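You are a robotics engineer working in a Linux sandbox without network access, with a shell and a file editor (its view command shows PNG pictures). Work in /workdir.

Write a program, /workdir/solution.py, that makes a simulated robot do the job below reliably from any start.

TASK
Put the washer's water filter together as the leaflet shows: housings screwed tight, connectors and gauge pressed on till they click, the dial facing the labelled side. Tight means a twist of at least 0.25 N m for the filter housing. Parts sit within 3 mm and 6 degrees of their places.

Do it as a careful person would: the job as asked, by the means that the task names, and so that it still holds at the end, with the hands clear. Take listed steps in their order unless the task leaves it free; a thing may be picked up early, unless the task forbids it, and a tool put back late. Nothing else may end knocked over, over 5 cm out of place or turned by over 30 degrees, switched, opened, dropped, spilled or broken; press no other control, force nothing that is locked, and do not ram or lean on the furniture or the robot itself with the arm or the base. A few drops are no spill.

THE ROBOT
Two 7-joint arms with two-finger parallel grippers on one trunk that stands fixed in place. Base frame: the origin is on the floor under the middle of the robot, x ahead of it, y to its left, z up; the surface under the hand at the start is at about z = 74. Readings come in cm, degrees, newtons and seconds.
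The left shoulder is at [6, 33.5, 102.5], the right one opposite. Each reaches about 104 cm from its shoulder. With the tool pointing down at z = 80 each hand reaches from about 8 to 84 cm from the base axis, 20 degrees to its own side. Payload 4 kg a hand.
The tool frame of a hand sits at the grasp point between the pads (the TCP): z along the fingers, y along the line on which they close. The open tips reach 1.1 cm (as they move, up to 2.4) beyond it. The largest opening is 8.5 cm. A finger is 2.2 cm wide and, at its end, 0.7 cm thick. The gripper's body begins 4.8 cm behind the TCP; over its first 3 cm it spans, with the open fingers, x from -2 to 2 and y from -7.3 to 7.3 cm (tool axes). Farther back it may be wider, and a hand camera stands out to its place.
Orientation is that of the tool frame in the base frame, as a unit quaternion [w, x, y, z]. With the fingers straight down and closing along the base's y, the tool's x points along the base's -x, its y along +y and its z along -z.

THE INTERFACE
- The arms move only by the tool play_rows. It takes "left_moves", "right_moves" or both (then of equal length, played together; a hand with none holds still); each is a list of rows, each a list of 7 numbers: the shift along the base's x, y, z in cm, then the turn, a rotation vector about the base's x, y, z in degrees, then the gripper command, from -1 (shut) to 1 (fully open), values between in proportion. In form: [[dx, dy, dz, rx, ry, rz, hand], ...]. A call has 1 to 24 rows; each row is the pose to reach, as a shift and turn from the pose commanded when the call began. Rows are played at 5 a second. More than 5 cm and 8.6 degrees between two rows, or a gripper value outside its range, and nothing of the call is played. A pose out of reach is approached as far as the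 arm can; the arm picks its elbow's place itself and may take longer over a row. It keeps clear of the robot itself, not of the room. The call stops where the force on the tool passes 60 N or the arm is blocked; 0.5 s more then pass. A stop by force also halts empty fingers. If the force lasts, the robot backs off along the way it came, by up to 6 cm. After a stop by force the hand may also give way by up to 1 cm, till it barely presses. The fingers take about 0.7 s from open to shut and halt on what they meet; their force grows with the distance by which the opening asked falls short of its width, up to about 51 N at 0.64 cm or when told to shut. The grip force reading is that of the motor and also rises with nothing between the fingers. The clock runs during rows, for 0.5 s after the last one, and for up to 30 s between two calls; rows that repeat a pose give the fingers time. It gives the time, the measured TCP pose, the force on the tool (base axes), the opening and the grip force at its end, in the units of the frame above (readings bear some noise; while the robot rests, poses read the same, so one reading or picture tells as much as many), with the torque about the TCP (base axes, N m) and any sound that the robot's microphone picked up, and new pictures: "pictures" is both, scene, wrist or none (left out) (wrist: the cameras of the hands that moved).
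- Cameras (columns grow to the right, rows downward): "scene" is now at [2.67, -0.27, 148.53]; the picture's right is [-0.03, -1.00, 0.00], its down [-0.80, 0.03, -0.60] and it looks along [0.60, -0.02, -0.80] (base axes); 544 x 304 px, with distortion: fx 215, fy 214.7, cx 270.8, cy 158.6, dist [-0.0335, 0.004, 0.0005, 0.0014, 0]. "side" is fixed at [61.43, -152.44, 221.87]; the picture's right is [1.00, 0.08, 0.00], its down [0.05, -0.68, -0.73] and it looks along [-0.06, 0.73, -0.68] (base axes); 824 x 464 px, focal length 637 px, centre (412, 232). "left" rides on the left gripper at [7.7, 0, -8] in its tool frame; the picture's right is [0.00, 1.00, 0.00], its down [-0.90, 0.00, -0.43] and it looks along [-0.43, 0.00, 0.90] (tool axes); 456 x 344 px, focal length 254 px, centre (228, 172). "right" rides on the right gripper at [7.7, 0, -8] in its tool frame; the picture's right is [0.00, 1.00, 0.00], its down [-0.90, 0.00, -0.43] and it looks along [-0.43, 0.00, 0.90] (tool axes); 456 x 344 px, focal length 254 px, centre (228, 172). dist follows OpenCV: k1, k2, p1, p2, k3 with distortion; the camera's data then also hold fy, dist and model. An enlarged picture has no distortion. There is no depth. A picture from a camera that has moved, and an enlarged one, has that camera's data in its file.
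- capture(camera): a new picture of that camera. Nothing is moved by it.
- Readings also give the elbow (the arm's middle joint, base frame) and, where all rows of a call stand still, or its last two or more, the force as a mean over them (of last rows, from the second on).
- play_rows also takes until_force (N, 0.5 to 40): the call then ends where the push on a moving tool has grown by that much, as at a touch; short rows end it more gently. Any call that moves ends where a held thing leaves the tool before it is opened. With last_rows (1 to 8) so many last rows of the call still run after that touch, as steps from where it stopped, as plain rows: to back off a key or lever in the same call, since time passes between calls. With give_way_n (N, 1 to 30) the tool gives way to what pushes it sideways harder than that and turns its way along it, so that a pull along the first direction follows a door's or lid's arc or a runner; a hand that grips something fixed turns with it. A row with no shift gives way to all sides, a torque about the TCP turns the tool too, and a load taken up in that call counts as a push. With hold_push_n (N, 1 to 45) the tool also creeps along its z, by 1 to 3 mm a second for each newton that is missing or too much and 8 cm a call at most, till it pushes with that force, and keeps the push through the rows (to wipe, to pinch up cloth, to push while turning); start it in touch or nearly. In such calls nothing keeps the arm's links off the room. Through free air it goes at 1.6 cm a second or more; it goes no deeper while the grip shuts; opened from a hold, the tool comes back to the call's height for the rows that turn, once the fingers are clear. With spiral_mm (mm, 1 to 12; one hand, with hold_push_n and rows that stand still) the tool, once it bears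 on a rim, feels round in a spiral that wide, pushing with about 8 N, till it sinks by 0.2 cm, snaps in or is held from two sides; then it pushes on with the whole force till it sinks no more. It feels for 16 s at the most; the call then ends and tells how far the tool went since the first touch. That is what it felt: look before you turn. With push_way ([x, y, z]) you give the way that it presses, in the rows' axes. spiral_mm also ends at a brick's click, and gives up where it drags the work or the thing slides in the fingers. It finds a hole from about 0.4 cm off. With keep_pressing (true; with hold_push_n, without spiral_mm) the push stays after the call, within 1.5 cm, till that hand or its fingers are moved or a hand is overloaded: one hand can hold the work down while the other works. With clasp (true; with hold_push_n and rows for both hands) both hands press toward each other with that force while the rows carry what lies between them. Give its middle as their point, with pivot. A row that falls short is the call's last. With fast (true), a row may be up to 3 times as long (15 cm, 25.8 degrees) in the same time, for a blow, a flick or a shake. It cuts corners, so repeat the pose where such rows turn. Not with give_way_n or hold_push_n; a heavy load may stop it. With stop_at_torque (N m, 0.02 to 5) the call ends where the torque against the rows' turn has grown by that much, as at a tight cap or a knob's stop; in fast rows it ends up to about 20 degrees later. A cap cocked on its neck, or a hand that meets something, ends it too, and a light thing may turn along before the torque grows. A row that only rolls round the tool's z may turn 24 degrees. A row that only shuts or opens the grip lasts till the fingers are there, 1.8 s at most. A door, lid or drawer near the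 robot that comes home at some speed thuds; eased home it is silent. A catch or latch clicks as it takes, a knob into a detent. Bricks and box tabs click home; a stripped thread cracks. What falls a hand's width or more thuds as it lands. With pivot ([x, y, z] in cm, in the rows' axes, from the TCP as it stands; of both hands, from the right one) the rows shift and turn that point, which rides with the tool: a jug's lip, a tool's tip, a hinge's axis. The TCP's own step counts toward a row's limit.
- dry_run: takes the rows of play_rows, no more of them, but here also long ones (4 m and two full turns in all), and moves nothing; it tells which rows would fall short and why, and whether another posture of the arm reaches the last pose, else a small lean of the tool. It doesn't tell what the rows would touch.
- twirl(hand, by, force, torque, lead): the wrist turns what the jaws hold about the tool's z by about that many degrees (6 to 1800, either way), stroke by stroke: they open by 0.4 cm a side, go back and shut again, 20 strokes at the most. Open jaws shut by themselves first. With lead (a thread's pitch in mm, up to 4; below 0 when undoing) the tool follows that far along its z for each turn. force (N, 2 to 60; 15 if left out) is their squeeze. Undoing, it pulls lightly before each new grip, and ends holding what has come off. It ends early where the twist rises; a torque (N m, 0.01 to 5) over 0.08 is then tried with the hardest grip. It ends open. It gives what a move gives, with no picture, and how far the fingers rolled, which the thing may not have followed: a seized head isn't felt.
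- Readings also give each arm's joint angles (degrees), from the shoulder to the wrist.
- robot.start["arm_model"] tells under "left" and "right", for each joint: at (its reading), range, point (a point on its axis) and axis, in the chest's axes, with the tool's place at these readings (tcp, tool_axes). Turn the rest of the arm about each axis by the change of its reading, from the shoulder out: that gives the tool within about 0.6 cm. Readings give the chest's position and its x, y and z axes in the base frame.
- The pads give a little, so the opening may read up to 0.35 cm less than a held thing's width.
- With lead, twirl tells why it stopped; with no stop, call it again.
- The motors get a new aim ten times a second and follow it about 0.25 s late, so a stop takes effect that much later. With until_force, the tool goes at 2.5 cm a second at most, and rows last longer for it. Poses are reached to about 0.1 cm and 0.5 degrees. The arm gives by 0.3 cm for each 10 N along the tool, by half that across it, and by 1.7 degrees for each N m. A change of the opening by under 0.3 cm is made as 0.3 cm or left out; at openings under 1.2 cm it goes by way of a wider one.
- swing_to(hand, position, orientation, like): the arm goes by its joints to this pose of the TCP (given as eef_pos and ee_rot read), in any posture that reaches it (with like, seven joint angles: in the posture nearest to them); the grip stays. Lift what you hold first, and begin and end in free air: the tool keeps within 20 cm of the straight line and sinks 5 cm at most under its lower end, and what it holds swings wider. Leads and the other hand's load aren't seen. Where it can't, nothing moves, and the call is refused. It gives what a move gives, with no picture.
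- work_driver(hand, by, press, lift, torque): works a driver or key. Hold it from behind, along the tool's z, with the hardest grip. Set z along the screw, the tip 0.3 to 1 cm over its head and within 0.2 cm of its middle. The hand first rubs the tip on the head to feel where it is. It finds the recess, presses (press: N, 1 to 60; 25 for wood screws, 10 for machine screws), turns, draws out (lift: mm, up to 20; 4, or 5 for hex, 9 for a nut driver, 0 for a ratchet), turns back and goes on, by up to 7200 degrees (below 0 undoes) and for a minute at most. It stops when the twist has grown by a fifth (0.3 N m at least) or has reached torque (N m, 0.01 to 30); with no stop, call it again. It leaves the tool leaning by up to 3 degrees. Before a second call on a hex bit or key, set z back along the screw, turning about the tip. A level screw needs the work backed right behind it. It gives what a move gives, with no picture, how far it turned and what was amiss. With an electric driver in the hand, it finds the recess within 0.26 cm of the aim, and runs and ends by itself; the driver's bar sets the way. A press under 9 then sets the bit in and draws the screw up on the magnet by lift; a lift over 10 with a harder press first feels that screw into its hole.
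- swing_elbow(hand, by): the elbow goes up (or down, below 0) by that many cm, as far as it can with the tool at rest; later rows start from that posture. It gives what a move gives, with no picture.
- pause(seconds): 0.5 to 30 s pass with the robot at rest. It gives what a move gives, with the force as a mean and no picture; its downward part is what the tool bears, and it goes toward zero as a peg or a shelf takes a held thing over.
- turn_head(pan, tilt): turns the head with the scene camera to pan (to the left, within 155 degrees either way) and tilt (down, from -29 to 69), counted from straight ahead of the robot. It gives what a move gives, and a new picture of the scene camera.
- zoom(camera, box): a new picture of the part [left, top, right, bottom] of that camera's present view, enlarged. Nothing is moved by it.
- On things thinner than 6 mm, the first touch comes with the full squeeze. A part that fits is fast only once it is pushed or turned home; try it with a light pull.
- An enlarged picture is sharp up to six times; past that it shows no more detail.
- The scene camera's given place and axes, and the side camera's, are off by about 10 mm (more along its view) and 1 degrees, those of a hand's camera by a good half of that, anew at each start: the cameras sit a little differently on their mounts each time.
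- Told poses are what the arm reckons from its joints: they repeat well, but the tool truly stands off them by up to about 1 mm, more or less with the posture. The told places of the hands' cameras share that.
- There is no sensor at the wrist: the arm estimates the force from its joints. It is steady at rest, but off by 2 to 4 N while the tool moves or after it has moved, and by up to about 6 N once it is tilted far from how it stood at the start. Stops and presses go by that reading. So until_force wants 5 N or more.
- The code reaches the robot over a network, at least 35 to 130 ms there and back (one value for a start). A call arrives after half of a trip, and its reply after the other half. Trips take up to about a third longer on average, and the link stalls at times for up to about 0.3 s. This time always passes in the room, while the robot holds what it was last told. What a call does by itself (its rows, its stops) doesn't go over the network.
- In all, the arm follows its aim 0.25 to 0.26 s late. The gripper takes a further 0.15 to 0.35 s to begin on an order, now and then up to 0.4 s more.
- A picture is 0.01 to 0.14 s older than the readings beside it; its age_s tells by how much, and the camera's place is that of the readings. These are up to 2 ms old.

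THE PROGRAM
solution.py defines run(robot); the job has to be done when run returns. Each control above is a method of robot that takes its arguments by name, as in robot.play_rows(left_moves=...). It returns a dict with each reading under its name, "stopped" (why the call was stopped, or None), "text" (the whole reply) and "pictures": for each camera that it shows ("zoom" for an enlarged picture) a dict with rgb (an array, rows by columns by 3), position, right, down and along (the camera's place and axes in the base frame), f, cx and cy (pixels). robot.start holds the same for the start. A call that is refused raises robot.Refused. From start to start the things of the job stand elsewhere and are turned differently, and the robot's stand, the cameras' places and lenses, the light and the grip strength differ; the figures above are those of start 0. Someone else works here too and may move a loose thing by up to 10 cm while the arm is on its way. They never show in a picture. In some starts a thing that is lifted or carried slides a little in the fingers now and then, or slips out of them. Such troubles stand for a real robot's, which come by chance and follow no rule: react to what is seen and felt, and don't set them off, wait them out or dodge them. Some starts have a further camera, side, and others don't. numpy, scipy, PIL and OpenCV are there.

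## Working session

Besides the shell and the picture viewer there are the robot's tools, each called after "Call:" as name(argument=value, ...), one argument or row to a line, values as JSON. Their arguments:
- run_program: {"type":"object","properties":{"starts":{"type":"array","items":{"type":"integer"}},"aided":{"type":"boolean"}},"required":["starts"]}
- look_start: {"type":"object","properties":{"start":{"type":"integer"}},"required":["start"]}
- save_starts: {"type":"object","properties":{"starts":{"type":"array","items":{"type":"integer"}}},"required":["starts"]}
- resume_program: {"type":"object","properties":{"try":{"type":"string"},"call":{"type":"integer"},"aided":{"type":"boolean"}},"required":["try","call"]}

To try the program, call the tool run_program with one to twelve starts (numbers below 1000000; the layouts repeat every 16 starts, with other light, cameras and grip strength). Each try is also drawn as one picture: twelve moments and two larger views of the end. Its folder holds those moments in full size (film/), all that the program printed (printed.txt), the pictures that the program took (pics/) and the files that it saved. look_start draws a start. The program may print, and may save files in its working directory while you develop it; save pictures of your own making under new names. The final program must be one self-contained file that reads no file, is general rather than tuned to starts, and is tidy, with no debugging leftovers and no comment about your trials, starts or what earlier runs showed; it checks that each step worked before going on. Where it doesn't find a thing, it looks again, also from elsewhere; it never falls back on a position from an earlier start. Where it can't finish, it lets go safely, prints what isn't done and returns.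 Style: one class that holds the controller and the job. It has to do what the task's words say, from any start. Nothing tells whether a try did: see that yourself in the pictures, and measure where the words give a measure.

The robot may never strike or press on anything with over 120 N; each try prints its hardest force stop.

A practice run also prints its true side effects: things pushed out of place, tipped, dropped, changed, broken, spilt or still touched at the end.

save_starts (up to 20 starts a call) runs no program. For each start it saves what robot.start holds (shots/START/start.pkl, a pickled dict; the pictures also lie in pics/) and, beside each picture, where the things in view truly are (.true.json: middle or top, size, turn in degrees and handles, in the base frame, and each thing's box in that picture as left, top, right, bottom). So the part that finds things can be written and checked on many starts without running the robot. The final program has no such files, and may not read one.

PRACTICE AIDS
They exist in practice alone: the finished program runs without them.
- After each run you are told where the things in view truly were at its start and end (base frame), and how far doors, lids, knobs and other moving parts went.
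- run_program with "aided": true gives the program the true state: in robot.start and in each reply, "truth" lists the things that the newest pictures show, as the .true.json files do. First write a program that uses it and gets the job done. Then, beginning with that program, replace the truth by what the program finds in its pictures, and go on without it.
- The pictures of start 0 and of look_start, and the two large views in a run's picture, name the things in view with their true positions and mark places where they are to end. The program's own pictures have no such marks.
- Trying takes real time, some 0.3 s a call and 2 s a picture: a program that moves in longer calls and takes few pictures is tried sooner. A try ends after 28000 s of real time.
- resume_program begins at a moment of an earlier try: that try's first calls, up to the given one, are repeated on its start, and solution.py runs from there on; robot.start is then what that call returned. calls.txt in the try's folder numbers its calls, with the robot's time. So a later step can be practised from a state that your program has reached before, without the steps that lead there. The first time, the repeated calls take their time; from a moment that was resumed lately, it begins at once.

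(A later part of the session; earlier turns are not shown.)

```bash
cd /workdir && cat src/d_motion.py src/e_look.py
```

```text
# -------------------------------------------------------------------------------------- job

GAP = .45               # between each open finger and the part
TOUCH = 8.0             # N
PRESS = 45.0            # N
TIGHT = .6              # N m, well over the least that counts as tight
PITCH = 2.5             # mm for each turn of a housing
CARRY_PACE = .55        # of the full speed, so that what slips out does not fly far
REGRASP = 15.0          # the effort that setting a part down on the way is worth
HOPS = np.array([(0, 0), (.25, 0), (-.25, 0), (0, .25), (0, -.25), (.5, 0), (-.5, 0)])
BOWS = np.mgrid[-30:31:3, -30:31:3].reshape(2, -1).T        # level shifts of a load from its direct way
ROOM_TO_FALL = np.array([(0, 0, 1, 3), (0, 0, 10, 5)])
GAZES = [(0, 50), (12, 54), (-12, 46)]
MISHAPS = (RuntimeError, ValueError, IndexError, cv2.error)     # the latter from pictures that make no sense


def safest_bows(spots, risks, dwell):
    """A smooth run of BOWS that begins and ends with none, from each step's place and risk for each bow.

    A step that only turns the load counts as a way of the length dwell.
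    """
    totals, runs = np.where(length(BOWS) > 0, np.inf, 0), BOWS[:, None]
    leaps = np.where(length(BOWS[:, None] - BOWS) > 7, np.inf, 0)
    for before, here, risk in zip(spots, spots[1:], risks[1:]):
        costs = totals + leaps + np.hypot(length(here[:, None] - before), dwell) * risk[:, None]
        totals, runs = costs.min(1), np.hstack([runs[costs.argmin(1)], BOWS[:, None]])
    bows = gaussian_filter1d(runs[length(BOWS).argmin()].astype(float), 1.2, axis=0, mode='constant')
    bows[[0, -1]] = 0
    return bows


class FilterAssembler:
    """Drives the robot and does the job. A step that goes wrong raises one of MISHAPS."""

    def __init__(self, robot):
        self.robot = robot
        self.state = dict(robot.start)
        self.opening = {hand: FULL_OPENING for hand in SIDES}
        self.mount_error = {camera: np.eye(4) for camera in (*SIDES, 'head')}
        self.table = TABLE
        self.gaze = GAZES[0]
        self.manifold = make_thing('manifold', FIXTURES, MANIFOLD[2], [turn('z', np.arange(-12, 13, 3))])
        self.leaflet = make_thing('leaflet', LEAFLET, LEAFLET[0], [turn('z', np.arange(-24, 25, 3))])
        self.parts = parts_in_order()
        self.load = None
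        self.clicked = False

    def known(self, but=None):
        return [thing for thing in (self.manifold, self.leaflet, *self.parts)
                if thing.pose is not None and thing is not but]

    def seat(self, part):
        return self.manifold.pose @ part.seat

    # ------------------------------------------------------------------------------ moving

    def call(self, control, **arguments):
        try:
            reply = getattr(self.robot, control)(**arguments)
        except self.robot.Refused as refusal:
            raise RuntimeError(f'{control} was refused: {refusal}') from refusal
        self.state.update(reply)
        self.clicked |= re.search(r'heard:.*(snap|click)', reply['text']) is not None
        if self.load and self.state[f'{self.load.hand}_width'] < self.load.hold.width * .6:
            part, self.load = self.load.part, None
            raise RuntimeError(f'the {part.name} slipped out of the fingers')
        return reply

    def pose(self, hand):
        w, x, y, z = self.state[f'{hand}_ee_rot']
        pose = shift(*self.state[f'{hand}_eef_pos'])
        pose[:3, :3] = Rotation.from_quat([x, y, z, w]).as_matrix()
        return pose

    def joints(self, hand):
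        return np.array(self.state[f'{hand}_joint angles'])

    def carries(self, hand):
        return self.load is not None and self.load.hand == hand

    def play(self, hand, steps, **options):
        """Plays rows of shifts and turns with the present opening; returns why they stopped."""
        command = 2 * self.opening[hand] / FULL_OPENING - 1
        rows = [[*map(float, step), float(command)] for step in steps]
        return self.call('play_rows', **{f'{hand}_moves': rows}, pictures='none', **options)['stopped']

    def move(self, hand, *waypoints):
        """Runs through the waypoints as fast as rows may, or with a load at a gentler pace."""
        pace = CARRY_PACE if self.carries(hand) else 1
        rows, last, before = [], self.pose(hand), self.pose(hand)
        for waypoint in waypoints:
            for pose in line(before, waypoint, 1 + int(8 * row_share(before, waypoint, pace))):
                if row_share(last, pose, pace) > 1:
                    rows.append(before)
                    last = before
                before = pose
        rows.append(before)
        while rows:
            start = self.pose(hand)
            rows[:1] = line(start, rows[0], 1 + int(row_share(start, rows[0]) / 1.02))
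            count = next((k for k, row in enumerate(rows[:24]) if length(step_between(start, row)[3:]) > 165), 24)
            stopped = self.play(hand, [step_between(start, row) for row in rows[:count]])
            if stopped:
                raise RuntimeError(stopped)
            del rows[:count]

    def feel(self, hand, goal, stride=.5):
        """Goes straight toward the goal till it touches twice at one place; gives the distance left."""
        left = np.inf
        for _ in range(5):
            step = step_between(self.pose(hand), goal)
            count = int(np.clip(max(length(step[:3]) / stride, length(step[3:]) / 4), 1, 23)) + 1
            stopped = self.play(hand, np.linspace(0, 1, count + 1)[1:, None] * step, until_force=TOUCH)
            before, left = left, length(goal[:3, 3] - self.pose(hand)[:3, 3])
            if not stopped or left < .4 or left > before - .2:
                break
        return left

    def push_down(self, hand, **manner):
        self.play(hand, np.zeros((15, 6)), hold_push_n=PRESS, push_way=[0, 0, -1], **manner)

    def grip(self, hand, opening):
        self.opening[hand] = float(np.clip(opening, 0, FULL_OPENING))
        self.play(hand, [np.zeros(6)])
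        return self.state[f'{hand}_width']

    def reached(self, hand, goal):
        miss = step_between(self.pose(hand), goal)
        return length(miss[:3]) < .5 and length(miss[3:]) < 2

    def cramped(self, hand, goal):
        """Tells whether the elbow has wandered so far that the arm could not work at the goal."""
        up, out = elbow_axes(hand, wrist_offset(hand, self.pose(hand)))
        elbow = self.state[f'{hand}_elbow'] - shoulder(hand)
        swivel = np.degrees(np.arctan2(elbow @ out, elbow @ up))
        joints = joints_for(hand, goal @ shift(z=np.array([0, 8])), swivel)
        spare = np.minimum(joints - JOINT_LOW, JOINT_HIGH - joints).min()
        return abs(swivel - SWIVEL) > (30 if spare > 10 else 10) or self.joints(hand)[[1, 5]].min() < 0

    def swing(self, hand, goal, spheres):
        """Swings the arm into its planned posture, high over the goal since the tool strays on the way."""
        raised = within_reach(hand, shift(z=np.arange(0, 25, 3)) @ goal)
        wide = spheres + (0, 0, 0, 4)
        room = np.minimum(clearance(raised, wide, self.known()), lowest(raised, wide) - self.table - 3)
        safe = raised[np.minimum(room, 1).argmax()]
        self.move(hand, safe)
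        x, y, z, w = Rotation.from_matrix(safe[:3, :3]).as_quat()
        self.call('swing_to', hand=hand, position=safe[:3, 3].tolist(), orientation=[w, x, y, z],
                  like=joints_for(hand, safe).tolist())

    def over_bare_table(self, hand, poses, spheres):
        """The load's way, bowed off the fixtures and the table's edges as far as the arm allows."""
        low, high = (within_reach(hand, shift(*BOWS.T) @ raised_to(self.table + height, poses, spheres)[:, None])
                     for height in (4, 15))
        spots = place(low @ np.linalg.inv(self.load.pose), self.load.part.middle)[..., :2]
        room = clearance(shift(spots[..., 0], spots[..., 1], self.table), ROOM_TO_FALL, self.known())
        spare = np.minimum(slack(hand, low), slack(hand, high))
        risks = 4 - np.maximum(room, -1) + length(spots - spots.clip(*SAFE_AREA)) / 4 + np.maximum(12 - spare, 0) ** 2
        dwell = .3 + length(step_between(poses[0], poses[1])[3:]) / 8
        return shift(*safest_bows(spots, risks, dwell).T) @ poses

    def low_levels(self, hand, poses, spheres):
        """Levels for a way that stays low over the bare table and climbs only for what stands there."""
        levels = self.table + np.arange(3.5, 34, 2)
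        raised = within_reach(hand, raised_to(levels[:, None], poses, spheres))
        needed = levels[np.minimum(clearance(raised, spheres, self.known()), 2.8).argmax(0)]
        run = np.r_[0, np.cumsum(length(np.diff(apply(poses, spheres[:, :3]), axis=0)).mean(1))]
        return np.max(needed - np.maximum(np.abs(run[:, None] - run) - 3, 0), 1)

    def route(self, hand, goal, spheres):
        """The lowest way over everything to a pose above the goal, found by blending the joints."""
        start, things = self.pose(hand), self.known()
        if row_share(start, goal) < 1:
            return [start]
        middle = pose_for(hand, np.linspace(*joints_for(hand, np.stack([start, goal])), 30))
        at_ends = np.repeat(np.minimum(clearance(np.stack([start, goal]), spheres, things), 1.5), 8)
        levels, best = list(self.table + np.arange(9.5, 34, 2)), None
        if self.carries(hand):
            middle = self.over_bare_table(hand, middle, spheres)
            levels.insert(0, self.low_levels(hand, middle, spheres))
        for level in levels:
            high = within_reach(hand, raised_to(level, middle, spheres))
            ramps = np.array(line(start, high[0], 8) + line(goal, high[-1], 8))
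            room = min(clearance(high, spheres, things).min() - 2.2,
                       (clearance(ramps, spheres, things) - at_ends + .3).min())
            if best is None or room > best[0] + .1:
                best = room, high
            if room >= 0:
                break
        if best[0] < -1.7:
            raise RuntimeError(f'the {hand} hand has no free way')
        return best[1]

    def travel(self, hand, goal, opening=None):
        """Takes the hand through free air to the goal, setting the opening on the way."""
        for other in SIDES.keys() - {hand}:
            if self.pose(other)[1, 3] * SIDES[other] < 55 and goal[1, 3] * SIDES[hand] < 58:
                self.park(other)
        spheres = hand_spheres(self.state[f'{hand}_width'])
        if opening is not None:
            self.opening[hand] = min(opening, FULL_OPENING)
            spheres = np.vstack([spheres, hand_spheres(self.opening[hand])])
        if self.carries(hand):
            points = apply(np.linalg.inv(self.load.pose), self.load.part.points[::6])
            spheres = np.vstack([spheres, np.insert(points, 3, 0, -1)])
        for again in (False, True):
            way = self.route(hand, goal, spheres)
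            if len(way) > 1:
                self.move(hand, *way)
            if again or self.cramped(hand, goal) or not self.reached(hand, way[-1]):
                self.swing(hand, way[-1], spheres)
            self.move(hand, way[-1], goal)
            if self.reached(hand, goal):
                return
        raise RuntimeError(f'the {hand} arm falls short')

    def park(self, hand):
        goal = shift(36, 60 * SIDES[hand], 104) @ pointing_down(100 * SIDES[hand])
        if row_share(self.pose(hand), goal) > .5:
            self.travel(hand, goal)

    # ----------------------------------------------------------------------------- looking

    def look(self, hand):
        """A view of the hand's camera, with the fingers masked."""
        picture = self.call('capture', camera=hand)['pictures'][hand]
        own = [SimpleNamespace(pieces=fingers(self.state[f'{hand}_width']), pose=self.pose(hand))]
        carried = [SimpleNamespace(pieces=self.load.part.pieces, pose=self.load_pose())] if self.load else []
        view = make_view(picture, camera_pose(picture) @ self.mount_error[hand], own + carried + self.known())
        view.hidden = cover(view, own)
        return view

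    def look_from(self, hand, point, distance, yaws=np.arange(0, 360, 20), leans=np.array([-25, -12, 0])):
        """A view of the point, at the yaw (mirrored for the right hand) and lean that suit the arm best."""
        turns = pointing_down(np.reshape(yaws, (-1, 1)) * SIDES[hand], leans).reshape(-1, 4, 4)
        wished = shift(*point) @ turns @ shift(*-LENS[:3, 3] - distance * LENS[:3, 2])
        goals = within_reach(hand, wished, 4)
        efforts = (np.maximum(25 - slack(hand, goals), 0) + length((goals - wished)[:, :3, 3])
                   + np.abs(joints_for(hand, goals) - self.joints(hand)).max(1) / 20)
        self.travel(hand, goals[efforts.argmin()], FULL_OPENING)
        self.call('pause', seconds=.5)
        return self.look(hand)

    def overview(self):
        """A sharp view of the whole table and one that takes in the leaflet, by the head camera."""
        for hand in SIDES:
            self.park(hand)
        whole = self.call('turn_head', pan=self.gaze[0], tilt=self.gaze[1])['pictures']['scene']
        boxes = [(left, top, left + .63, top + .355) for top in (-.26, 0, .23) for left in (-.9, -.315, .27)]
        views = []
        for box in (*boxes, (-.7, -.55, .7, .24)):
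            box = np.reshape(box, (2, 2)) * whole['f'] + (whole['cx'], whole['cy'])
            box = box.clip(0, whole['rgb'].shape[1::-1]).ravel().tolist()
            picture = self.call('zoom', camera='scene', box=box)['pictures']['zoom']
            views.append(make_view(picture, camera_pose(picture) @ self.mount_error['head'], self.known()))
        return mosaic(views[:-1]), views[-1]

    def find(self, view, wanted, expected=None, least=LIKENESS):
        """The likeliest pose of a resting thing in the view, or None."""
        leads = [rough_poses(view, wanted, pixel, self.table) for pixel in blobs(view, wanted, self.known())]
        if expected is not None:
            pixel, level = project(view, place(expected, wanted.key.middle)), lowest(expected, wanted.points)
            leads.insert(0, [search(view, wanted.pieces, expected[None], 1), *rough_poses(view, wanted, pixel, level)])
        best, tried = (least, None), []
        for lead in leads:
            for likeness, rough in sorted(lead, key=lambda guess: -guess[0]):
                if likeness < max(.7 * least, best[0] - .25) or any(np.abs(rough - old).max() < .15 for old in tried):
                    continue
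                tried.append(rough)
                merit, pose = self.refine(view, wanted, rough)
                merit -= .05 * misses_at(wanted, pose) + .04 * (lowest(pose, wanted.points) - self.table)
                merit -= self.clashes(wanted, pose)
                if expected is not None and length(place(pose - expected, wanted.middle)) < 1.5:
                    merit += .15
                if merit > best[0]:
                    best = merit, pose
            if best[0] > SURE_LIKENESS:
                break
        return best[1]

    def clashes(self, wanted, pose):
        """Tells whether a pose would take up the room of a part that is already fitted."""
        return clearance(pose, np.r_[wanted.middle, 0][None], [part for part in self.parts if part.seated]) < -.3

    def settle(self, view, wanted, pose):
        """Slides a pose along its line of sight till it rests on something; also gives its gap to the fixtures."""
        levels = self.table + np.arange(0, 6, .15)
        poses = np.array([set_on(view, wanted, pose, level) for level in levels])
        gaps = clearance(poses, wanted.points, [] if self.manifold.pose is None else [self.manifold])
        k = np.argmax(gaps > -.2)
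        return set_on(view, wanted, pose, levels[k] - (min(gaps[k], 0) if k else 0)), gaps[k]

    def refine(self, view, wanted, pose):
        """The rating and exact pose of a thing that is roughly known; by a fixture, it may lean on it."""
        for widest in (max(.4, wanted.key.size / 12), .3):
            pose, gap = self.settle(view, wanted, pose)
            pose = fit(view, wanted.pieces, pose, shift(*place(pose, wanted.middle)), (1, 1, .02, .2, .2, 10), widest)
        best = rating(view, wanted.pieces, pose), pose
        if gap < .8:
            frame = shift(*place(pose, wanted.middle))
            tilted = frame @ leanings((15, 30, 45), 8) @ np.linalg.inv(frame) @ pose
            for guess in (pose, search(view, wanted.pieces, tilted, 1)[1]):
                askew = fit(view, wanted.pieces, guess, frame, (1, 1, .4, 15, 15, 15))
                askew = self.settle(view, wanted, askew)[0]
                likeness = rating(view, wanted.pieces, askew) - .03
                if likeness > best[0]:
                    best = likeness, askew
        return best

    def decoys(self):
        """The manifold's spigots, ports and labels, whose colours the parts share."""
        return SimpleNamespace(pieces=MANIFOLD[6:] + LABELS, pose=self.manifold.pose)

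    def spot_parts(self, view):
        """Looks for the parts whose places are unknown; the plainly seen ones then mask what they hide."""
        view = masked(view, [self.decoys(), *(part for part in self.parts if part.pose is not None)])
        for least in (SURE_LIKENESS, LIKENESS):
            for part in self.parts:
                if part.pose is None:
                    part.pose = self.find(view, part, least=least)
                    view = view if part.pose is None else masked(view, [part])
        for kind in ('ring', 'housing'):
            alike = [part for part in self.parts if part.kind == kind and not part.seated]
            poses = sorted((part.pose for part in alike), key=lambda pose: np.inf if pose is None else -pose[1, 3])
            for part, pose in zip(alike, poses):
                part.pose = pose

    def take_stock(self, table_view, leaflet_view):
        """Finds the leaflet and every loose part anew."""
        for loose in (self.leaflet, *(part for part in self.parts if not part.seated)):
            loose.pose = None
        self.leaflet.pose = self.find(leaflet_view, self.leaflet)
        self.spot_parts(table_view)

    def search_for(self, part):
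        """Looks for a lost part with the head, then with the hands all over the table."""
        self.take_stock(*self.overview())
        for hand, side in SIDES.items():
            for x, y in ((45, 10), (62, 10), (78, 10), (80, 36), (60, 40), (40, 36)):
                if part.pose is None:
                    self.spot_parts(self.look_from(hand, (x, y * side, self.table), 38))
        if part.pose is None:
            part.vain_searches += 1
            raise RuntimeError(f'the {part.name} is not to be seen')

    def sight_manifold(self, view, pose):
        """The manifold's pose as this camera would have it, from one that is right within a few mm."""
        frame = shift(*on_level(view, view.centre, self.table + 3))
        pose = fit(view, MANIFOLD[2:], pose, frame, (1, 1, 1, .5, .05, .5), .7)
        return fit(view, FIXTURES, pose, frame, np.ones(6), .35)

    def calibrate_hand(self, hand):
        """Finds how the hand's camera really sits, from views of the manifold; gives the manifold's pose."""
        views, sightings, manifold = [], {}, self.manifold.pose
        for y, yaw, lean in ((13, 178, 0), (-3, 100, -20), (9, 20, 0)):
            self.mount_error[hand] = np.eye(4)
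            views.append(self.look_from(hand, place(manifold, (0, y * SIDES[hand] - 2, 3)), 27, yaw, lean))
        error, told = np.eye(4), [view.camera for view in views]
        for k in 2 * list(range(len(views))):
            views[k].camera = told[k] @ error
            if k not in sightings:
                heights = np.zeros(1) if sightings else np.arange(-2.5, 2.6, .5)
                manifold = search(views[k], MANIFOLD, shift(z=heights) @ manifold, 3.5)[1]
            sightings[k] = told[k], told[k] @ np.linalg.inv(views[k].camera) @ self.sight_manifold(views[k], manifold)
            error, manifold, misfit = calibrate(list(sightings.values()))
        if misfit > .25:
            raise RuntimeError(f'the views of the {hand} camera do not agree')
        self.mount_error[hand] = error
        return manifold

    def survey(self):
        """Finds the manifold, sets all cameras right by it, and takes stock of the table."""
        self.manifold.pose = None
        for hand in SIDES:
            if self.cramped(hand, self.pose(hand)):
                self.swing(hand, self.pose(hand), hand_spheres(FULL_OPENING))
        views = self.overview()
        rough = self.find(views[0], self.manifold, least=.7 * LIKENESS)
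        if rough is None:
            raise RuntimeError('the manifold is not to be seen')
        self.manifold.pose = rough
        self.take_stock(*views)
        self.manifold.pose = line(*(self.calibrate_hand(hand) for hand in ('right', 'left')), 2)[0]
        self.table = self.manifold.pose[2, 3]
        correction = self.manifold.pose @ np.linalg.inv(self.sight_manifold(views[0], rough))
        self.mount_error['head'] = (self.mount_error['head'] @ np.linalg.inv(views[0].camera)
                                    @ correction @ views[0].camera)
        for view in views:
            view.camera = correction @ view.camera
        self.take_stock(*views)

    def locate(self, hand, part):
        """Measures a resting part anew from close by, or else from above; its pose becomes None if it has gone."""
        expected, middle = part.pose, place(part.pose, part.middle)
        others = [other for other in self.parts if other.pose is not None and other is not part]
        for least in (SURE_LIKENESS, LIKENESS):
            part.pose = expected
            view = self.look(hand) if least > LIKENESS else self.look_from(hand, middle, 24 + part.height)
            view, part.pose = masked(view, [self.decoys(), *in_front_of(view, others, middle)]), None
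            part.pose = self.find(view, part, expected, least)
            if part.pose is not None:
                return
        part.misses.append(expected)

    def load_pose(self):
        return self.pose(self.load.hand) @ np.linalg.inv(self.load.pose)

    def measure_load(self):
        """Sees how the load sits in the fingers: as it was taken, or slid down, rolled or swung. Gives the view."""
        view, tool, part = self.look(self.load.hand), self.pose(self.load.hand), self.load.part
        taken, pieces, guesses = self.load_pose(), part.pieces, []
        sight, roll_play = line_of_sight(view, tool[:3, 3]), 3 if len(part.rolls) > 1 else .2
        for drop in np.arange(0, 2.5, .4):
            for rolled in shift(z=-drop) @ taken @ part.rolls:
                doubt = .06 * (drop > 0) + .004 * length(step_between(taken, rolled)[3:])
                if drop:
                    rolled = fit(view, pieces, rolled, shift(*tool[:3, 3]), (.02, .02, .3, .5, .5, .2), .25)
                play = (.03, .03, .01, .2, .2, roll_play) if drop else (.1, .1, .01, 1, .2, roll_play)
                guesses.append((doubt, fit(view, pieces, rolled, sight, play, .2)))
        for slid in shift(z=-np.array([0, .7, 1.4])) @ tool:
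            swung = search(view, pieces, slid @ turn('y', np.arange(-42, 43, 6)) @ np.linalg.inv(tool) @ taken, .4)[1]
            guesses.append((.22, fit(view, pieces, swung, tool, (.3, .05, .3, .3, 5, .3), .25)))
        marks = [edge_marks(view, pieces, pose) for _, pose in guesses]
        merits = [np.sum(seen - .45) / max(map(len, marks)) - doubt for seen, (doubt, _) in zip(marks, guesses)]
        self.load.pose = np.linalg.inv(guesses[np.argmax(merits)][1]) @ tool
        return view

    def seat_seen(self, view, part):
        """The part's seat as it shows in a hand's view, which spares the camera's small errors."""
        carried = SimpleNamespace(pieces=part.pieces, pose=self.load_pose())
        view = masked(view, [carried, *(other for other in self.parts if other.pose is not None)])
        pieces = [piece for piece in MANIFOLD[3:] if abs(piece.middle[1] - part.seat[1, 3]) < 1]
        frame = line_of_sight(view, place(self.manifold.pose, pieces[-1].middle))
        return fit(view, pieces, self.manifold.pose, frame, (.07, .07, .01, .01, .01, .01), .2) @ part.seat

    def look_at_seat(self, part):
        """A view of the part's seat from the labelled side."""
        middle = place(self.seat(part), part.middle)
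        return self.look_from(self.hand_for(part), middle, 21 if part.kind == 'gauge' else 26, 0, 20)

    def inspect(self, view, part):
        """The part's pose if the view shows it in or just over its seat, or else None."""
        seat = self.seat(part)
        beside = [other for other in self.parts if other.pose is not None and abs(other.pose[1, 3] - seat[1, 3]) > 1]
        boss = [SimpleNamespace(pieces=[post(2.2, 1.6, 1.65, None)], pose=seat)] * (part.kind == 'ring')
        view = masked(view, in_front_of(view, beside, seat[:3, 3]) + boss)
        guesses = shift(z=np.arange(0, 1.7, .4))[:, None] @ seat @ (SPINS if part.kind == 'gauge' else SPINS[:1])
        fits = [fit(view, part.pieces, guess, shift(*guess[:3, 3]), (.08, .08, .15, 1, 1, 10), .25)
                for guess in guesses.reshape(-1, 4, 4)]
        pose = max(fits, key=lambda pose: agreement(view, part.pieces, pose) - pose[2, 3] / 20)
        return pose if rating(view, part.pieces, pose) > LIKENESS else None
```

```bash
cd /workdir && cat src/f_plan.py src/g_job.py
```

```text
    # ---------------------------------------------------------------------------- planning

    def effort(self, hand, part, hold, poses):
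        """How awkward a hold is at each of the part's poses; infinite where the hand can't do it."""
        tools, things = poses @ hold.pose, self.known(part)
        spheres = np.vstack([hand_spheres(hold.width + 2 * GAP), hand_spheres(hold.width)])
        efforts = np.full(tools.shape[:-2], np.inf)
        able = lowest(tools, spheres) > self.table + .02
        tools = tools[able]
        way = np.stack([tools, tools @ shift(z=-2), tools @ shift(z=-5), shift(z=3) @ tools, standoff(hand, tools)])
        spare = slack(hand, way[[0, 2, 3, 4]]).min(0)
        room = np.where(spare > 0, 1.0, 0.0)
        for station in way:
            room[room > .02] = np.minimum(room[room > .02], clearance(station[room > .02], spheres, things))
        across = np.maximum(-25 - wrist_offset(hand, tools)[:, 1] * SIDES[hand], 0)
        awkward = (np.maximum(25 - spare, 0) ** 2 / 40 + 14 * (1 - room) ** 2 + (180 - tilt(tools)) / 15
                   + across / 5 + 4 * (clearance(tools, SIGHT_LINE, things) < 0))
        efforts[able] = np.where(room > .02, awkward, np.inf)
        return efforts

    def efforts(self, part, poses, spins):
        """The effort of the best spin, for each pose, hand and hold."""
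        spun = poses[:, None] @ spins
        table = [[self.effort(hand, part, hold, spun).min(1) for hold in part.holds] for hand in SIDES]
        return np.moveaxis(table, 2, 0) + [hold.cost for hold in part.holds]

    def best_spin(self, hand, part, hold, poses):
        """The one of the part's poses that suits the hold and the arm's present posture best."""
        way = np.abs(joints_for(hand, poses @ hold.pose) - self.joints(hand)).max(1)
        efforts = self.effort(hand, part, hold, poses) + way / 60
        if np.isinf(efforts.min()):
            raise RuntimeError(f'the {hand} hand has no room with the {part.name}')
        return poses[efforts.argmin()]

    def free_places(self, part):
        """Places on the bare table, those near the part's seat first."""
        x, y = np.meshgrid(np.arange(40, 66, 5), np.arange(-42, 43, 7))
        places = shift(x.ravel(), y.ravel(), self.table)
        ball = np.array([[0, 0, 1, part.half_sides.max() + 1]])
        places = places[clearance(places, ball, self.known(part)) > 2]
        return places[np.argsort(length(places[:, :3, 3] - self.seat(part)[:3, 3]))]

    def seat_for_planning(self, part):
        return self.seat(part) @ shift(z=part.entry - part.seat[2, 3] if part.kind == 'ring' else 0)

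    def plan(self, part, only_aside=False):
        """The hand and hold for the part's next move, and where to set it down if it can't go straight to its seat.

        Gives None if no hand can take it.
        """
        here = self.efforts(part, part.pose[None], part.spins)[0]
        if np.isinf(here.min()):
            return None
        seat = self.seat_for_planning(part)
        onward = self.efforts(part, seat[None], SPINS)
        onward[:, :, [not hold.final for hold in part.holds]] = np.inf
        goals, places = [None], self.free_places(part)
        lying = (places[:8:2, None] @ part.lying).reshape(-1, 4, 4)
        stages = [(places[:12], SPINS)] * part.stands + [(lying, part.spins)]
        for count, (poses, spins) in enumerate(stages, 1):
            if (here + onward)[int(only_aside):].min(initial=np.inf) < count * (REGRASP + 8) + 4 or not len(poses):
                break
            there = self.efforts(part, poses, spins)
            detour = length(poses[:, :3, 3] - part.pose[:3, 3]) + length(poses[:, :3, 3] - seat[:3, 3])
            near_edge = np.maximum(SAFE_AREA[0, 0] - poses[:, 0, 3], 0)
            rest = (there + onward.min(0)).min(axis=(1, 2)) + REGRASP + detour / 25 + near_edge / 4
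            onward, goals = np.concatenate([onward, there + rest[:, None, None]]), goals + list(poses)
        totals = here + onward
        if only_aside:
            totals[0] = np.inf
        if np.isinf(totals.min()):
            return None
        goal, hand, hold = np.unravel_index(totals.argmin(), totals.shape)
        return list(SIDES)[hand], part.holds[hold], goals[goal]

    def ways_out(self, part):
        """The straight shifts that bring a part into the open without its meeting anything, shortest first."""
        others, ways = self.known(part), []
        snug = min(clearance(part.pose, part.points[::3], others), 0) - .35
        for direction in (self.manifold.pose @ SPINS[::2])[:, :3, 0]:
            steps = np.arange(1, 37)[:, None] * direction
            poses = shift(*steps.T) @ part.pose
            gaps = clearance(poses, part.points[::3], others)
            free = np.logical_and.accumulate((gaps > snug) & in_work_area(place(poses, part.middle)))
            open_ = free & (gaps > 2.5) & (length(steps) > 2.5)
            if open_.any():
                ways.append((0, steps[open_.argmax()]))
            elif free.sum() > 3:
                ways.append((40, steps[np.where(free, gaps + length(steps) / 50, -9).argmax()]))
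        return [way for _, way in sorted(ways, key=lambda way: way[0] + length(way[1]))]

    def push_along(self, part, spots, way):
        """The hand, first pose and shift of the longest push with shut fingers along the way from any spot."""
        tips = make_hold(0, 0, 0, 0)
        turns = (leanings((14, 28, 45), 12)[:, None] @ SPINS[::2]).reshape(-1, 4, 4)
        starts = (shift(*spots.T)[:, None] @ shift(z=.02 * tilt(turns)) @ turns).reshape(-1, 4, 4)
        onward = shift(*np.outer(unit(way), (2.4, 3, 3.6)))[:, None] @ starts @ tips.pose
        starts = starts[clearance(onward, hand_spheres(0), [part]).min(0) < -min(part.half_sides.min() / 2, .35)]
        efforts, push = np.array([self.effort(hand, None, tips, starts) for hand in SIDES]), (None, None, np.zeros(3))
        for step in np.linspace(0, way, 2 + int(length(way) / 2))[1:]:
            for hand, worst in zip(SIDES, efforts):
                able = np.isfinite(worst)
                worst[able] = np.maximum(worst[able], self.effort(hand, part, tips, shift(*step) @ starts[able]))
            if np.isfinite(efforts).any():
                hand, k = np.unravel_index(efforts.argmin(), efforts.shape)
                push = list(SIDES)[hand], starts[k] @ tips.pose, step
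        return push

    def plan_push(self, part):
        """A push that takes the part out of a tight spot, or else as far as may be."""
        middle = place(part.pose, part.middle)
        points, pushes = apply(part.pose, part.points) - middle, []
        heights = np.outer(points[:, 2].min() * np.array([1, .3, 1]) + (.5, .6, .15), UP)
        for way in self.ways_out(part):
            ahead, aside = unit(way), np.cross(unit(way), UP)
            behind = middle + ahead * ((points @ ahead).min() - 1.9)
            for off in (0, .7 * (points @ aside).max() + .6, .7 * (points @ aside).min() - .6):
                pushes.append(self.push_along(part, behind + off * aside + heights, way + ahead))
                if length(pushes[-1][2]) > length(way):
                    return pushes[-1]
        if not any(length(push[2]) > 3 for push in pushes):
            raise RuntimeError(f'no hand can get at the {part.name}')
        return max(pushes, key=lambda push: length(push[2]))

    # ---------------------------------------------------------------------------- handling

    def hand_for(self, part):
        """The hand on the side of the part's seat."""
        return 'left' if self.seat(part)[1, 3] > 0 else 'right'

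    def stand_off(self, hand, part, hold, poses):
        """Brings the open hand over the handiest grasp that the part's poses offer; gives that grasp."""
        grasp = self.best_spin(hand, part, hold, poses) @ hold.pose
        self.travel(hand, standoff(hand, grasp), hold.width + 2 * GAP)
        return grasp

    def take(self, hand, part, hold, poses):
        """Goes down to a grasp of the part and shuts the fingers on it."""
        grasp = self.stand_off(hand, part, hold, poses)
        if part.kind == 'ring':     # its wall is held only if the tips stand on what it lies on
            self.feel(hand, grasp @ shift(z=-1))
            left = self.feel(hand, grasp @ shift(z=.22), .2)
        else:
            self.move(hand, grasp @ shift(z=-5.5))
            left = self.feel(hand, grasp)
        if left > .45:
            raise RuntimeError(f'the {hand} hand met something on its way to the {part.name}')
        if abs(self.grip(hand, 0) - hold.width) > .4:
            raise RuntimeError(f'the {hand} hand missed the {part.name}')
        in_part = hold.pose @ np.linalg.inv(grasp) @ self.pose(hand)
        self.load, part.pose = SimpleNamespace(hand=hand, part=part, hold=hold, pose=in_part), None

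    def pick(self, hand, part, hold):
        """Takes the part after a close look at it; gives False if it was not where it had been."""
        self.stand_off(hand, part, hold, part.pose @ part.spins)
        before = place(part.pose, part.middle)
        self.locate(hand, part)
        if (part.pose is None or length(place(part.pose, part.middle) - before) > 1.5
                or np.isinf(self.effort(hand, part, hold, part.pose @ part.spins).min())):
            return False
        part.misses.append(part.pose)
        self.take(hand, part, hold, part.pose @ part.spins)
        part.misses.clear()
        self.clicked = False
        self.move(hand, shift(z=2.5) @ self.pose(hand))
        return True

    def push_clear(self, part):
        """Pushes a part that can't be gripped where it lies toward a place where it can."""
        hand, start, way = self.plan_push(part)
        self.travel(hand, standoff(hand, start), 0)
        if self.feel(hand, start) < .8:
            self.feel(hand, shift(*way) @ start, 1)
            part.pose = shift(*(self.pose(hand) - start)[:3, 3]) @ part.pose
            self.move(hand, shift(*-.7 * unit(way)) @ self.pose(hand))
        self.draw_back(hand)
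        self.locate(hand, part)

    def ease_ring(self, part):
        """Squeezes a ring that hangs askew on its boss, which makes its raised side slip over the edge."""
        hand, hold = self.hand_for(part), make_hold(1.2, 0, .5, 5.5)
        downhill = np.degrees(np.arctan2(part.pose[1, 2], part.pose[0, 2]))
        poses = shift(*self.seat(part)[:3, 3]) @ turn('z', downhill) @ FACINGS
        self.feel(hand, self.stand_off(hand, part, hold, poses))
        self.grip(hand, hold.width - .6)
        self.open_hand(hand)
        self.draw_back(hand)
        self.fasten(part)

    def open_hand(self, hand):
        narrow = self.load is not None and self.load.part.kind == 'ring'
        if self.load:
            self.load.part.pose, self.load = self.load_pose(), None
        self.grip(hand, self.state[f'{hand}_width'] + (.55 if narrow else 2 * GAP))

    def draw_back(self, hand):
        self.move(hand, self.pose(hand) @ shift(z=-4), standoff(hand, self.pose(hand)))

    def let_go(self):
        hand = self.load.hand
        self.open_hand(hand)
        self.draw_back(hand)

    def put_down(self, poses):
        """Sets the load on the table in the handiest of the poses."""
        hand, part, hold = self.load.hand, self.load.part, self.load.hold
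        for _ in range(6):
            if np.isinf(self.effort(hand, part, hold, poses).min()):    # the fingers stand out below the part
                poses = shift(z=.5) @ poses
        goal = self.best_spin(hand, part, hold, poses)
        self.travel(hand, shift(z=3.5) @ goal @ self.load.pose)
        self.measure_load()
        self.feel(hand, shift(z=1) @ goal @ self.load.pose)
        self.feel(hand, shift(z=-.15) @ goal @ self.load.pose, .25)
        self.let_go()

    def put_in(self):
        """Lowers the load into its seat till it rests there."""
        hand, part = self.load.hand, self.load.part
        planned = self.seat_for_planning(part)
        spin = np.linalg.inv(planned) @ self.best_spin(hand, part, self.load.hold, planned @ SPINS)
        above, rest = (shift(z=height - part.seat[2, 3]) for height in (part.entry + 1, part.rest))
        self.travel(hand, shift(z=.5) @ above @ self.seat(part) @ spin @ self.load.pose)
        for _ in range(2):
            tool = self.seat_seen(self.measure_load(), part) @ spin @ self.load.pose
            self.move(hand, above @ tool)
            if self.lower(hand, part, rest @ tool):
                return
            self.move(hand, shift(z=.5) @ above @ tool)
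        raise RuntimeError(f'the {part.name} does not go in')

    def lower(self, hand, part, goal):
        """Lowers the load by feel, trying a little to each side if it lands on a rim; tells whether it went in."""
        if part.kind == 'ring':
            return self.feel(hand, goal) < 1.5
        for ahead, aside in HOPS:
            target = shift(*ahead * np.cross(goal[:3, 1], UP) + aside * goal[:3, 1] - .15 * UP) @ goal
            self.move(hand, shift(z=(self.pose(hand) - target)[2, 3]) @ target)
            if part.kind == 'housing':
                self.feel(hand, shift(z=1.2) @ target)
            if self.feel(hand, target, .25) < min(part.entry - part.rest - .4, 1.4):
                return True
            self.move(hand, shift(z=.5) @ self.pose(hand))
        return False

    # --------------------------------------------------------------------------- fastening

    def screw_on(self, hand, part):
        """Screws the housing down till it stands up to the twist twice running."""
        self.open_hand(hand)
        foot = place(self.manifold.pose, (0, part.seat[1, 3], part.rest))
        self.move(hand, shift(*foot) @ turn('z', heading(self.pose(hand))) @ part.holds[0].pose)
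        for angle, torque in [(1200, TIGHT)] + [(200, TIGHT)] * 3 + [(200, .6 * TIGHT)] * 2:
            reply = self.call('twirl', hand=hand, by=angle, force=25, torque=torque, lead=PITCH)
            if reply['stopped'] and 'twist' not in reply['stopped']:
                raise RuntimeError(reply['stopped'])
            if reply['stopped'] and reply['fingers rolled'] < 20:
                return
        raise RuntimeError(f'the {part.name} does not get tight')

    def press_on(self, hand, part):
        """Presses the held connector till it clicks."""
        for manner in ({'spiral_mm': 4}, {'give_way_n': 3}, {'give_way_n': 1.5}):
            if not self.clicked:
                self.push_down(hand, **manner)
        if not self.clicked:
            raise RuntimeError(f'the {part.name} does not click')
        self.open_hand(hand)

    def turn_gauge(self, gauge, yaw):
        """Turns the gauge from the given yaw to none, lifted a little so that it can't latch askew."""
        hand, hold = self.hand_for(gauge), make_hold(5.3, 0, 1.2, 1.98, at=turn('z', 90))
        ends = shift(*gauge.pose[:3, 3]) @ turn('z', heading(self.manifold.pose) + np.array([[yaw], [0]])) @ FACINGS
        start, end = ends[:, self.effort(hand, gauge, hold, ends).sum(0).argmin()]
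        self.take(hand, gauge, hold, start[None])
        self.clicked = False        # lifting undoes the latch
        angle = (self.joints(hand)[6] - joints_for(hand, end @ hold.pose)[6]) * SIDES[hand]
        self.move(hand, *shift(z=.3) @ start @ turn('z', np.linspace(0, angle, 9)[:-1]) @ hold.pose,
                  shift(z=.3) @ end @ hold.pose)
        self.feel(hand, end @ hold.pose)
        self.let_go()

    def press_gauge(self, gauge):
        """Presses on the gauge's top with the shut fingers."""
        hand, hold = self.hand_for(gauge), make_hold(gauge.height, 0, 0, 0, at=turn('z', 90))
        top = self.best_spin(hand, gauge, hold, self.seat(gauge) @ FACINGS) @ hold.pose
        self.travel(hand, top @ shift(z=-3), 0)
        self.feel(hand, top, .4)
        self.play(hand, np.zeros((10, 6)), hold_push_n=PRESS)
        self.draw_back(hand)

    def set_gauge(self, gauge):
        """Turns the gauge in its port till the dial faces the labelled side, then presses it till it clicks."""
        for looks in range(7):
            view = self.look_at_seat(gauge)
            gauge.pose = self.inspect(view, gauge)
            if gauge.pose is None:
                raise RuntimeError('the gauge is not in its port')
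            yaw = (heading(gauge.pose) - heading(self.manifold.pose) + 90) % 180 - 90
            if abs(yaw) < 45 and not shows_dial(view, gauge.pose):
                yaw += 180
            if abs(yaw) > 7 or not (looks or self.clicked):
                self.turn_gauge(gauge, yaw)
            elif not self.clicked:
                self.press_gauge(gauge)
            else:
                return view
        raise RuntimeError('the gauge is not on as it should be')

    def fasten(self, part):
        """Fastens the part that has been put in its seat, and checks that it is home."""
        if part.kind in ('housing', 'connector') and not self.load:
            self.take(self.hand_for(part), part, part.holds[0], part.pose @ SPINS)
        hand = self.load.hand if self.load else None
        if part.kind == 'housing':
            self.screw_on(hand, part)
        elif part.kind == 'connector':
            self.press_on(hand, part)
        elif hand:
            self.open_hand(hand)
        if hand:
            self.draw_back(hand)
        if part.kind == 'gauge':
            view = self.set_gauge(part)
        else:
            view = self.look(hand) if hand else self.look_at_seat(part)
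        if not (self.is_home(view, part) or self.is_home(self.look_at_seat(part), part)):
            raise RuntimeError(f'the {part.name} does not sit right')
        part.pose, part.seated = self.seat(part), True

    def is_home(self, view, part):
        pose = self.inspect(view, part)
        return pose is not None and length((pose - self.seat(part))[:3, 3]) < .3

    # ---------------------------------------------------------------------------- the steps

    def advance(self, part, only_aside):
        """One move of a part toward its seat, and what fastens it there."""
        if part.pose is None:
            self.search_for(part)
        plan = None if misses_at(part, part.pose) % 3 == 2 else self.plan(part, only_aside)
        if plan is None:
            part.misses.append(part.pose)
            on_boss = part.kind == 'ring' and length((part.pose - self.seat(part))[:2, 3]) < 1.8
            return self.ease_ring(part) if on_boss else self.push_clear(part)
        hand, hold, goal = plan
        if not self.pick(hand, part, hold):
            return
        if goal is None:
            self.put_in()
            self.fasten(part)
        else:
            self.put_down(goal @ (SPINS if tilt(goal) < 45 else part.spins))

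    def free_hands(self):
        """Sets down what is held, unless it is in its seat, and draws back a hand that is low over the table."""
        if self.load:
            hand, part = self.load.hand, self.load.part
            if length((self.load_pose() - self.seat(part))[:3, 3]) > 1.7:
                self.move(hand, shift(z=2.5) @ self.pose(hand))
                rests = np.array([np.eye(4)] * part.stands + list(part.lying))
                self.put_down((self.free_places(part)[:6, None, None] @ rests[:, None] @ part.spins).reshape(-1, 4, 4))
        for hand in SIDES:
            if self.pose(hand)[2, 3] < self.table + 16:
                self.open_hand(hand)
                self.draw_back(hand)

    def take_up_again(self, part):
        """After a mishap, fastens the part if it is in its seat; else it has to be looked for."""
        self.free_hands()
        part.pose = None
        part.pose = self.inspect(self.look_at_seat(part), part)
        if part.pose is not None and (part.kind in ('housing', 'connector', 'gauge')
                                      or (part.pose - self.seat(part))[2, 3] < .3):
            self.fasten(part)

    def hemmed_in(self, part):
        """Tells whether a late part lies where the housings will leave no room for a hand."""
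        if part.pose is None or part.kind in ('ring', 'cartridge', 'housing'):
            return False
        x, y, _ = place(np.linalg.inv(self.manifold.pose) @ part.pose, part.middle)
        return min(np.hypot(x, y - boss) for boss, _ in BOSSES.values()) < 8.5

    def work_on(self, part, only_aside=False):
        """Fits a part, or only moves it out of a tight spot, looking again after each mishap."""
        mishap = False
        for _ in range(20):
            try:
                if mishap:
                    self.take_up_again(part)
                else:
                    self.advance(part, only_aside)
                mishap = False
            except MISHAPS as trouble:
                print(f'Looking again, as {trouble}.')
                mishap = True
            if part.seated or only_aside and not mishap and part.pose is not None and not self.hemmed_in(part):
                return
            if part.vain_searches > 2:
                break
        if not only_aside:
            raise RuntimeError(f'the {part.name} could not be fitted')

    def prepare(self):
        """Surveys the table, with the head turned another way each time that it fails."""
        for self.gaze in GAZES:
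            try:
                return self.survey()
            except MISHAPS as trouble:
                print(f'Looking again, as {trouble}.')
        raise RuntimeError('the table could not be surveyed')

    def withdraw(self):
        for _ in range(3):
            try:
                self.free_hands()
                for hand in SIDES:
                    self.park(hand)
                return
            except MISHAPS as trouble:
                print(f'The hands are not clear yet, as {trouble}.')

    def run(self):
        try:
            self.prepare()
            for part in filter(self.hemmed_in, self.parts):
                self.work_on(part, only_aside=True)
            for part in self.parts:
                self.work_on(part)
        except RuntimeError as trouble:
            print(f'Stopped, as {trouble}.')
        self.withdraw()
        missing = [part.name for part in self.parts if not part.seated]
        print(f'Not fitted: {", ".join(missing)}.' if missing else 'The filter is put together.')


def run(robot):
    FilterAssembler(robot).run()
```

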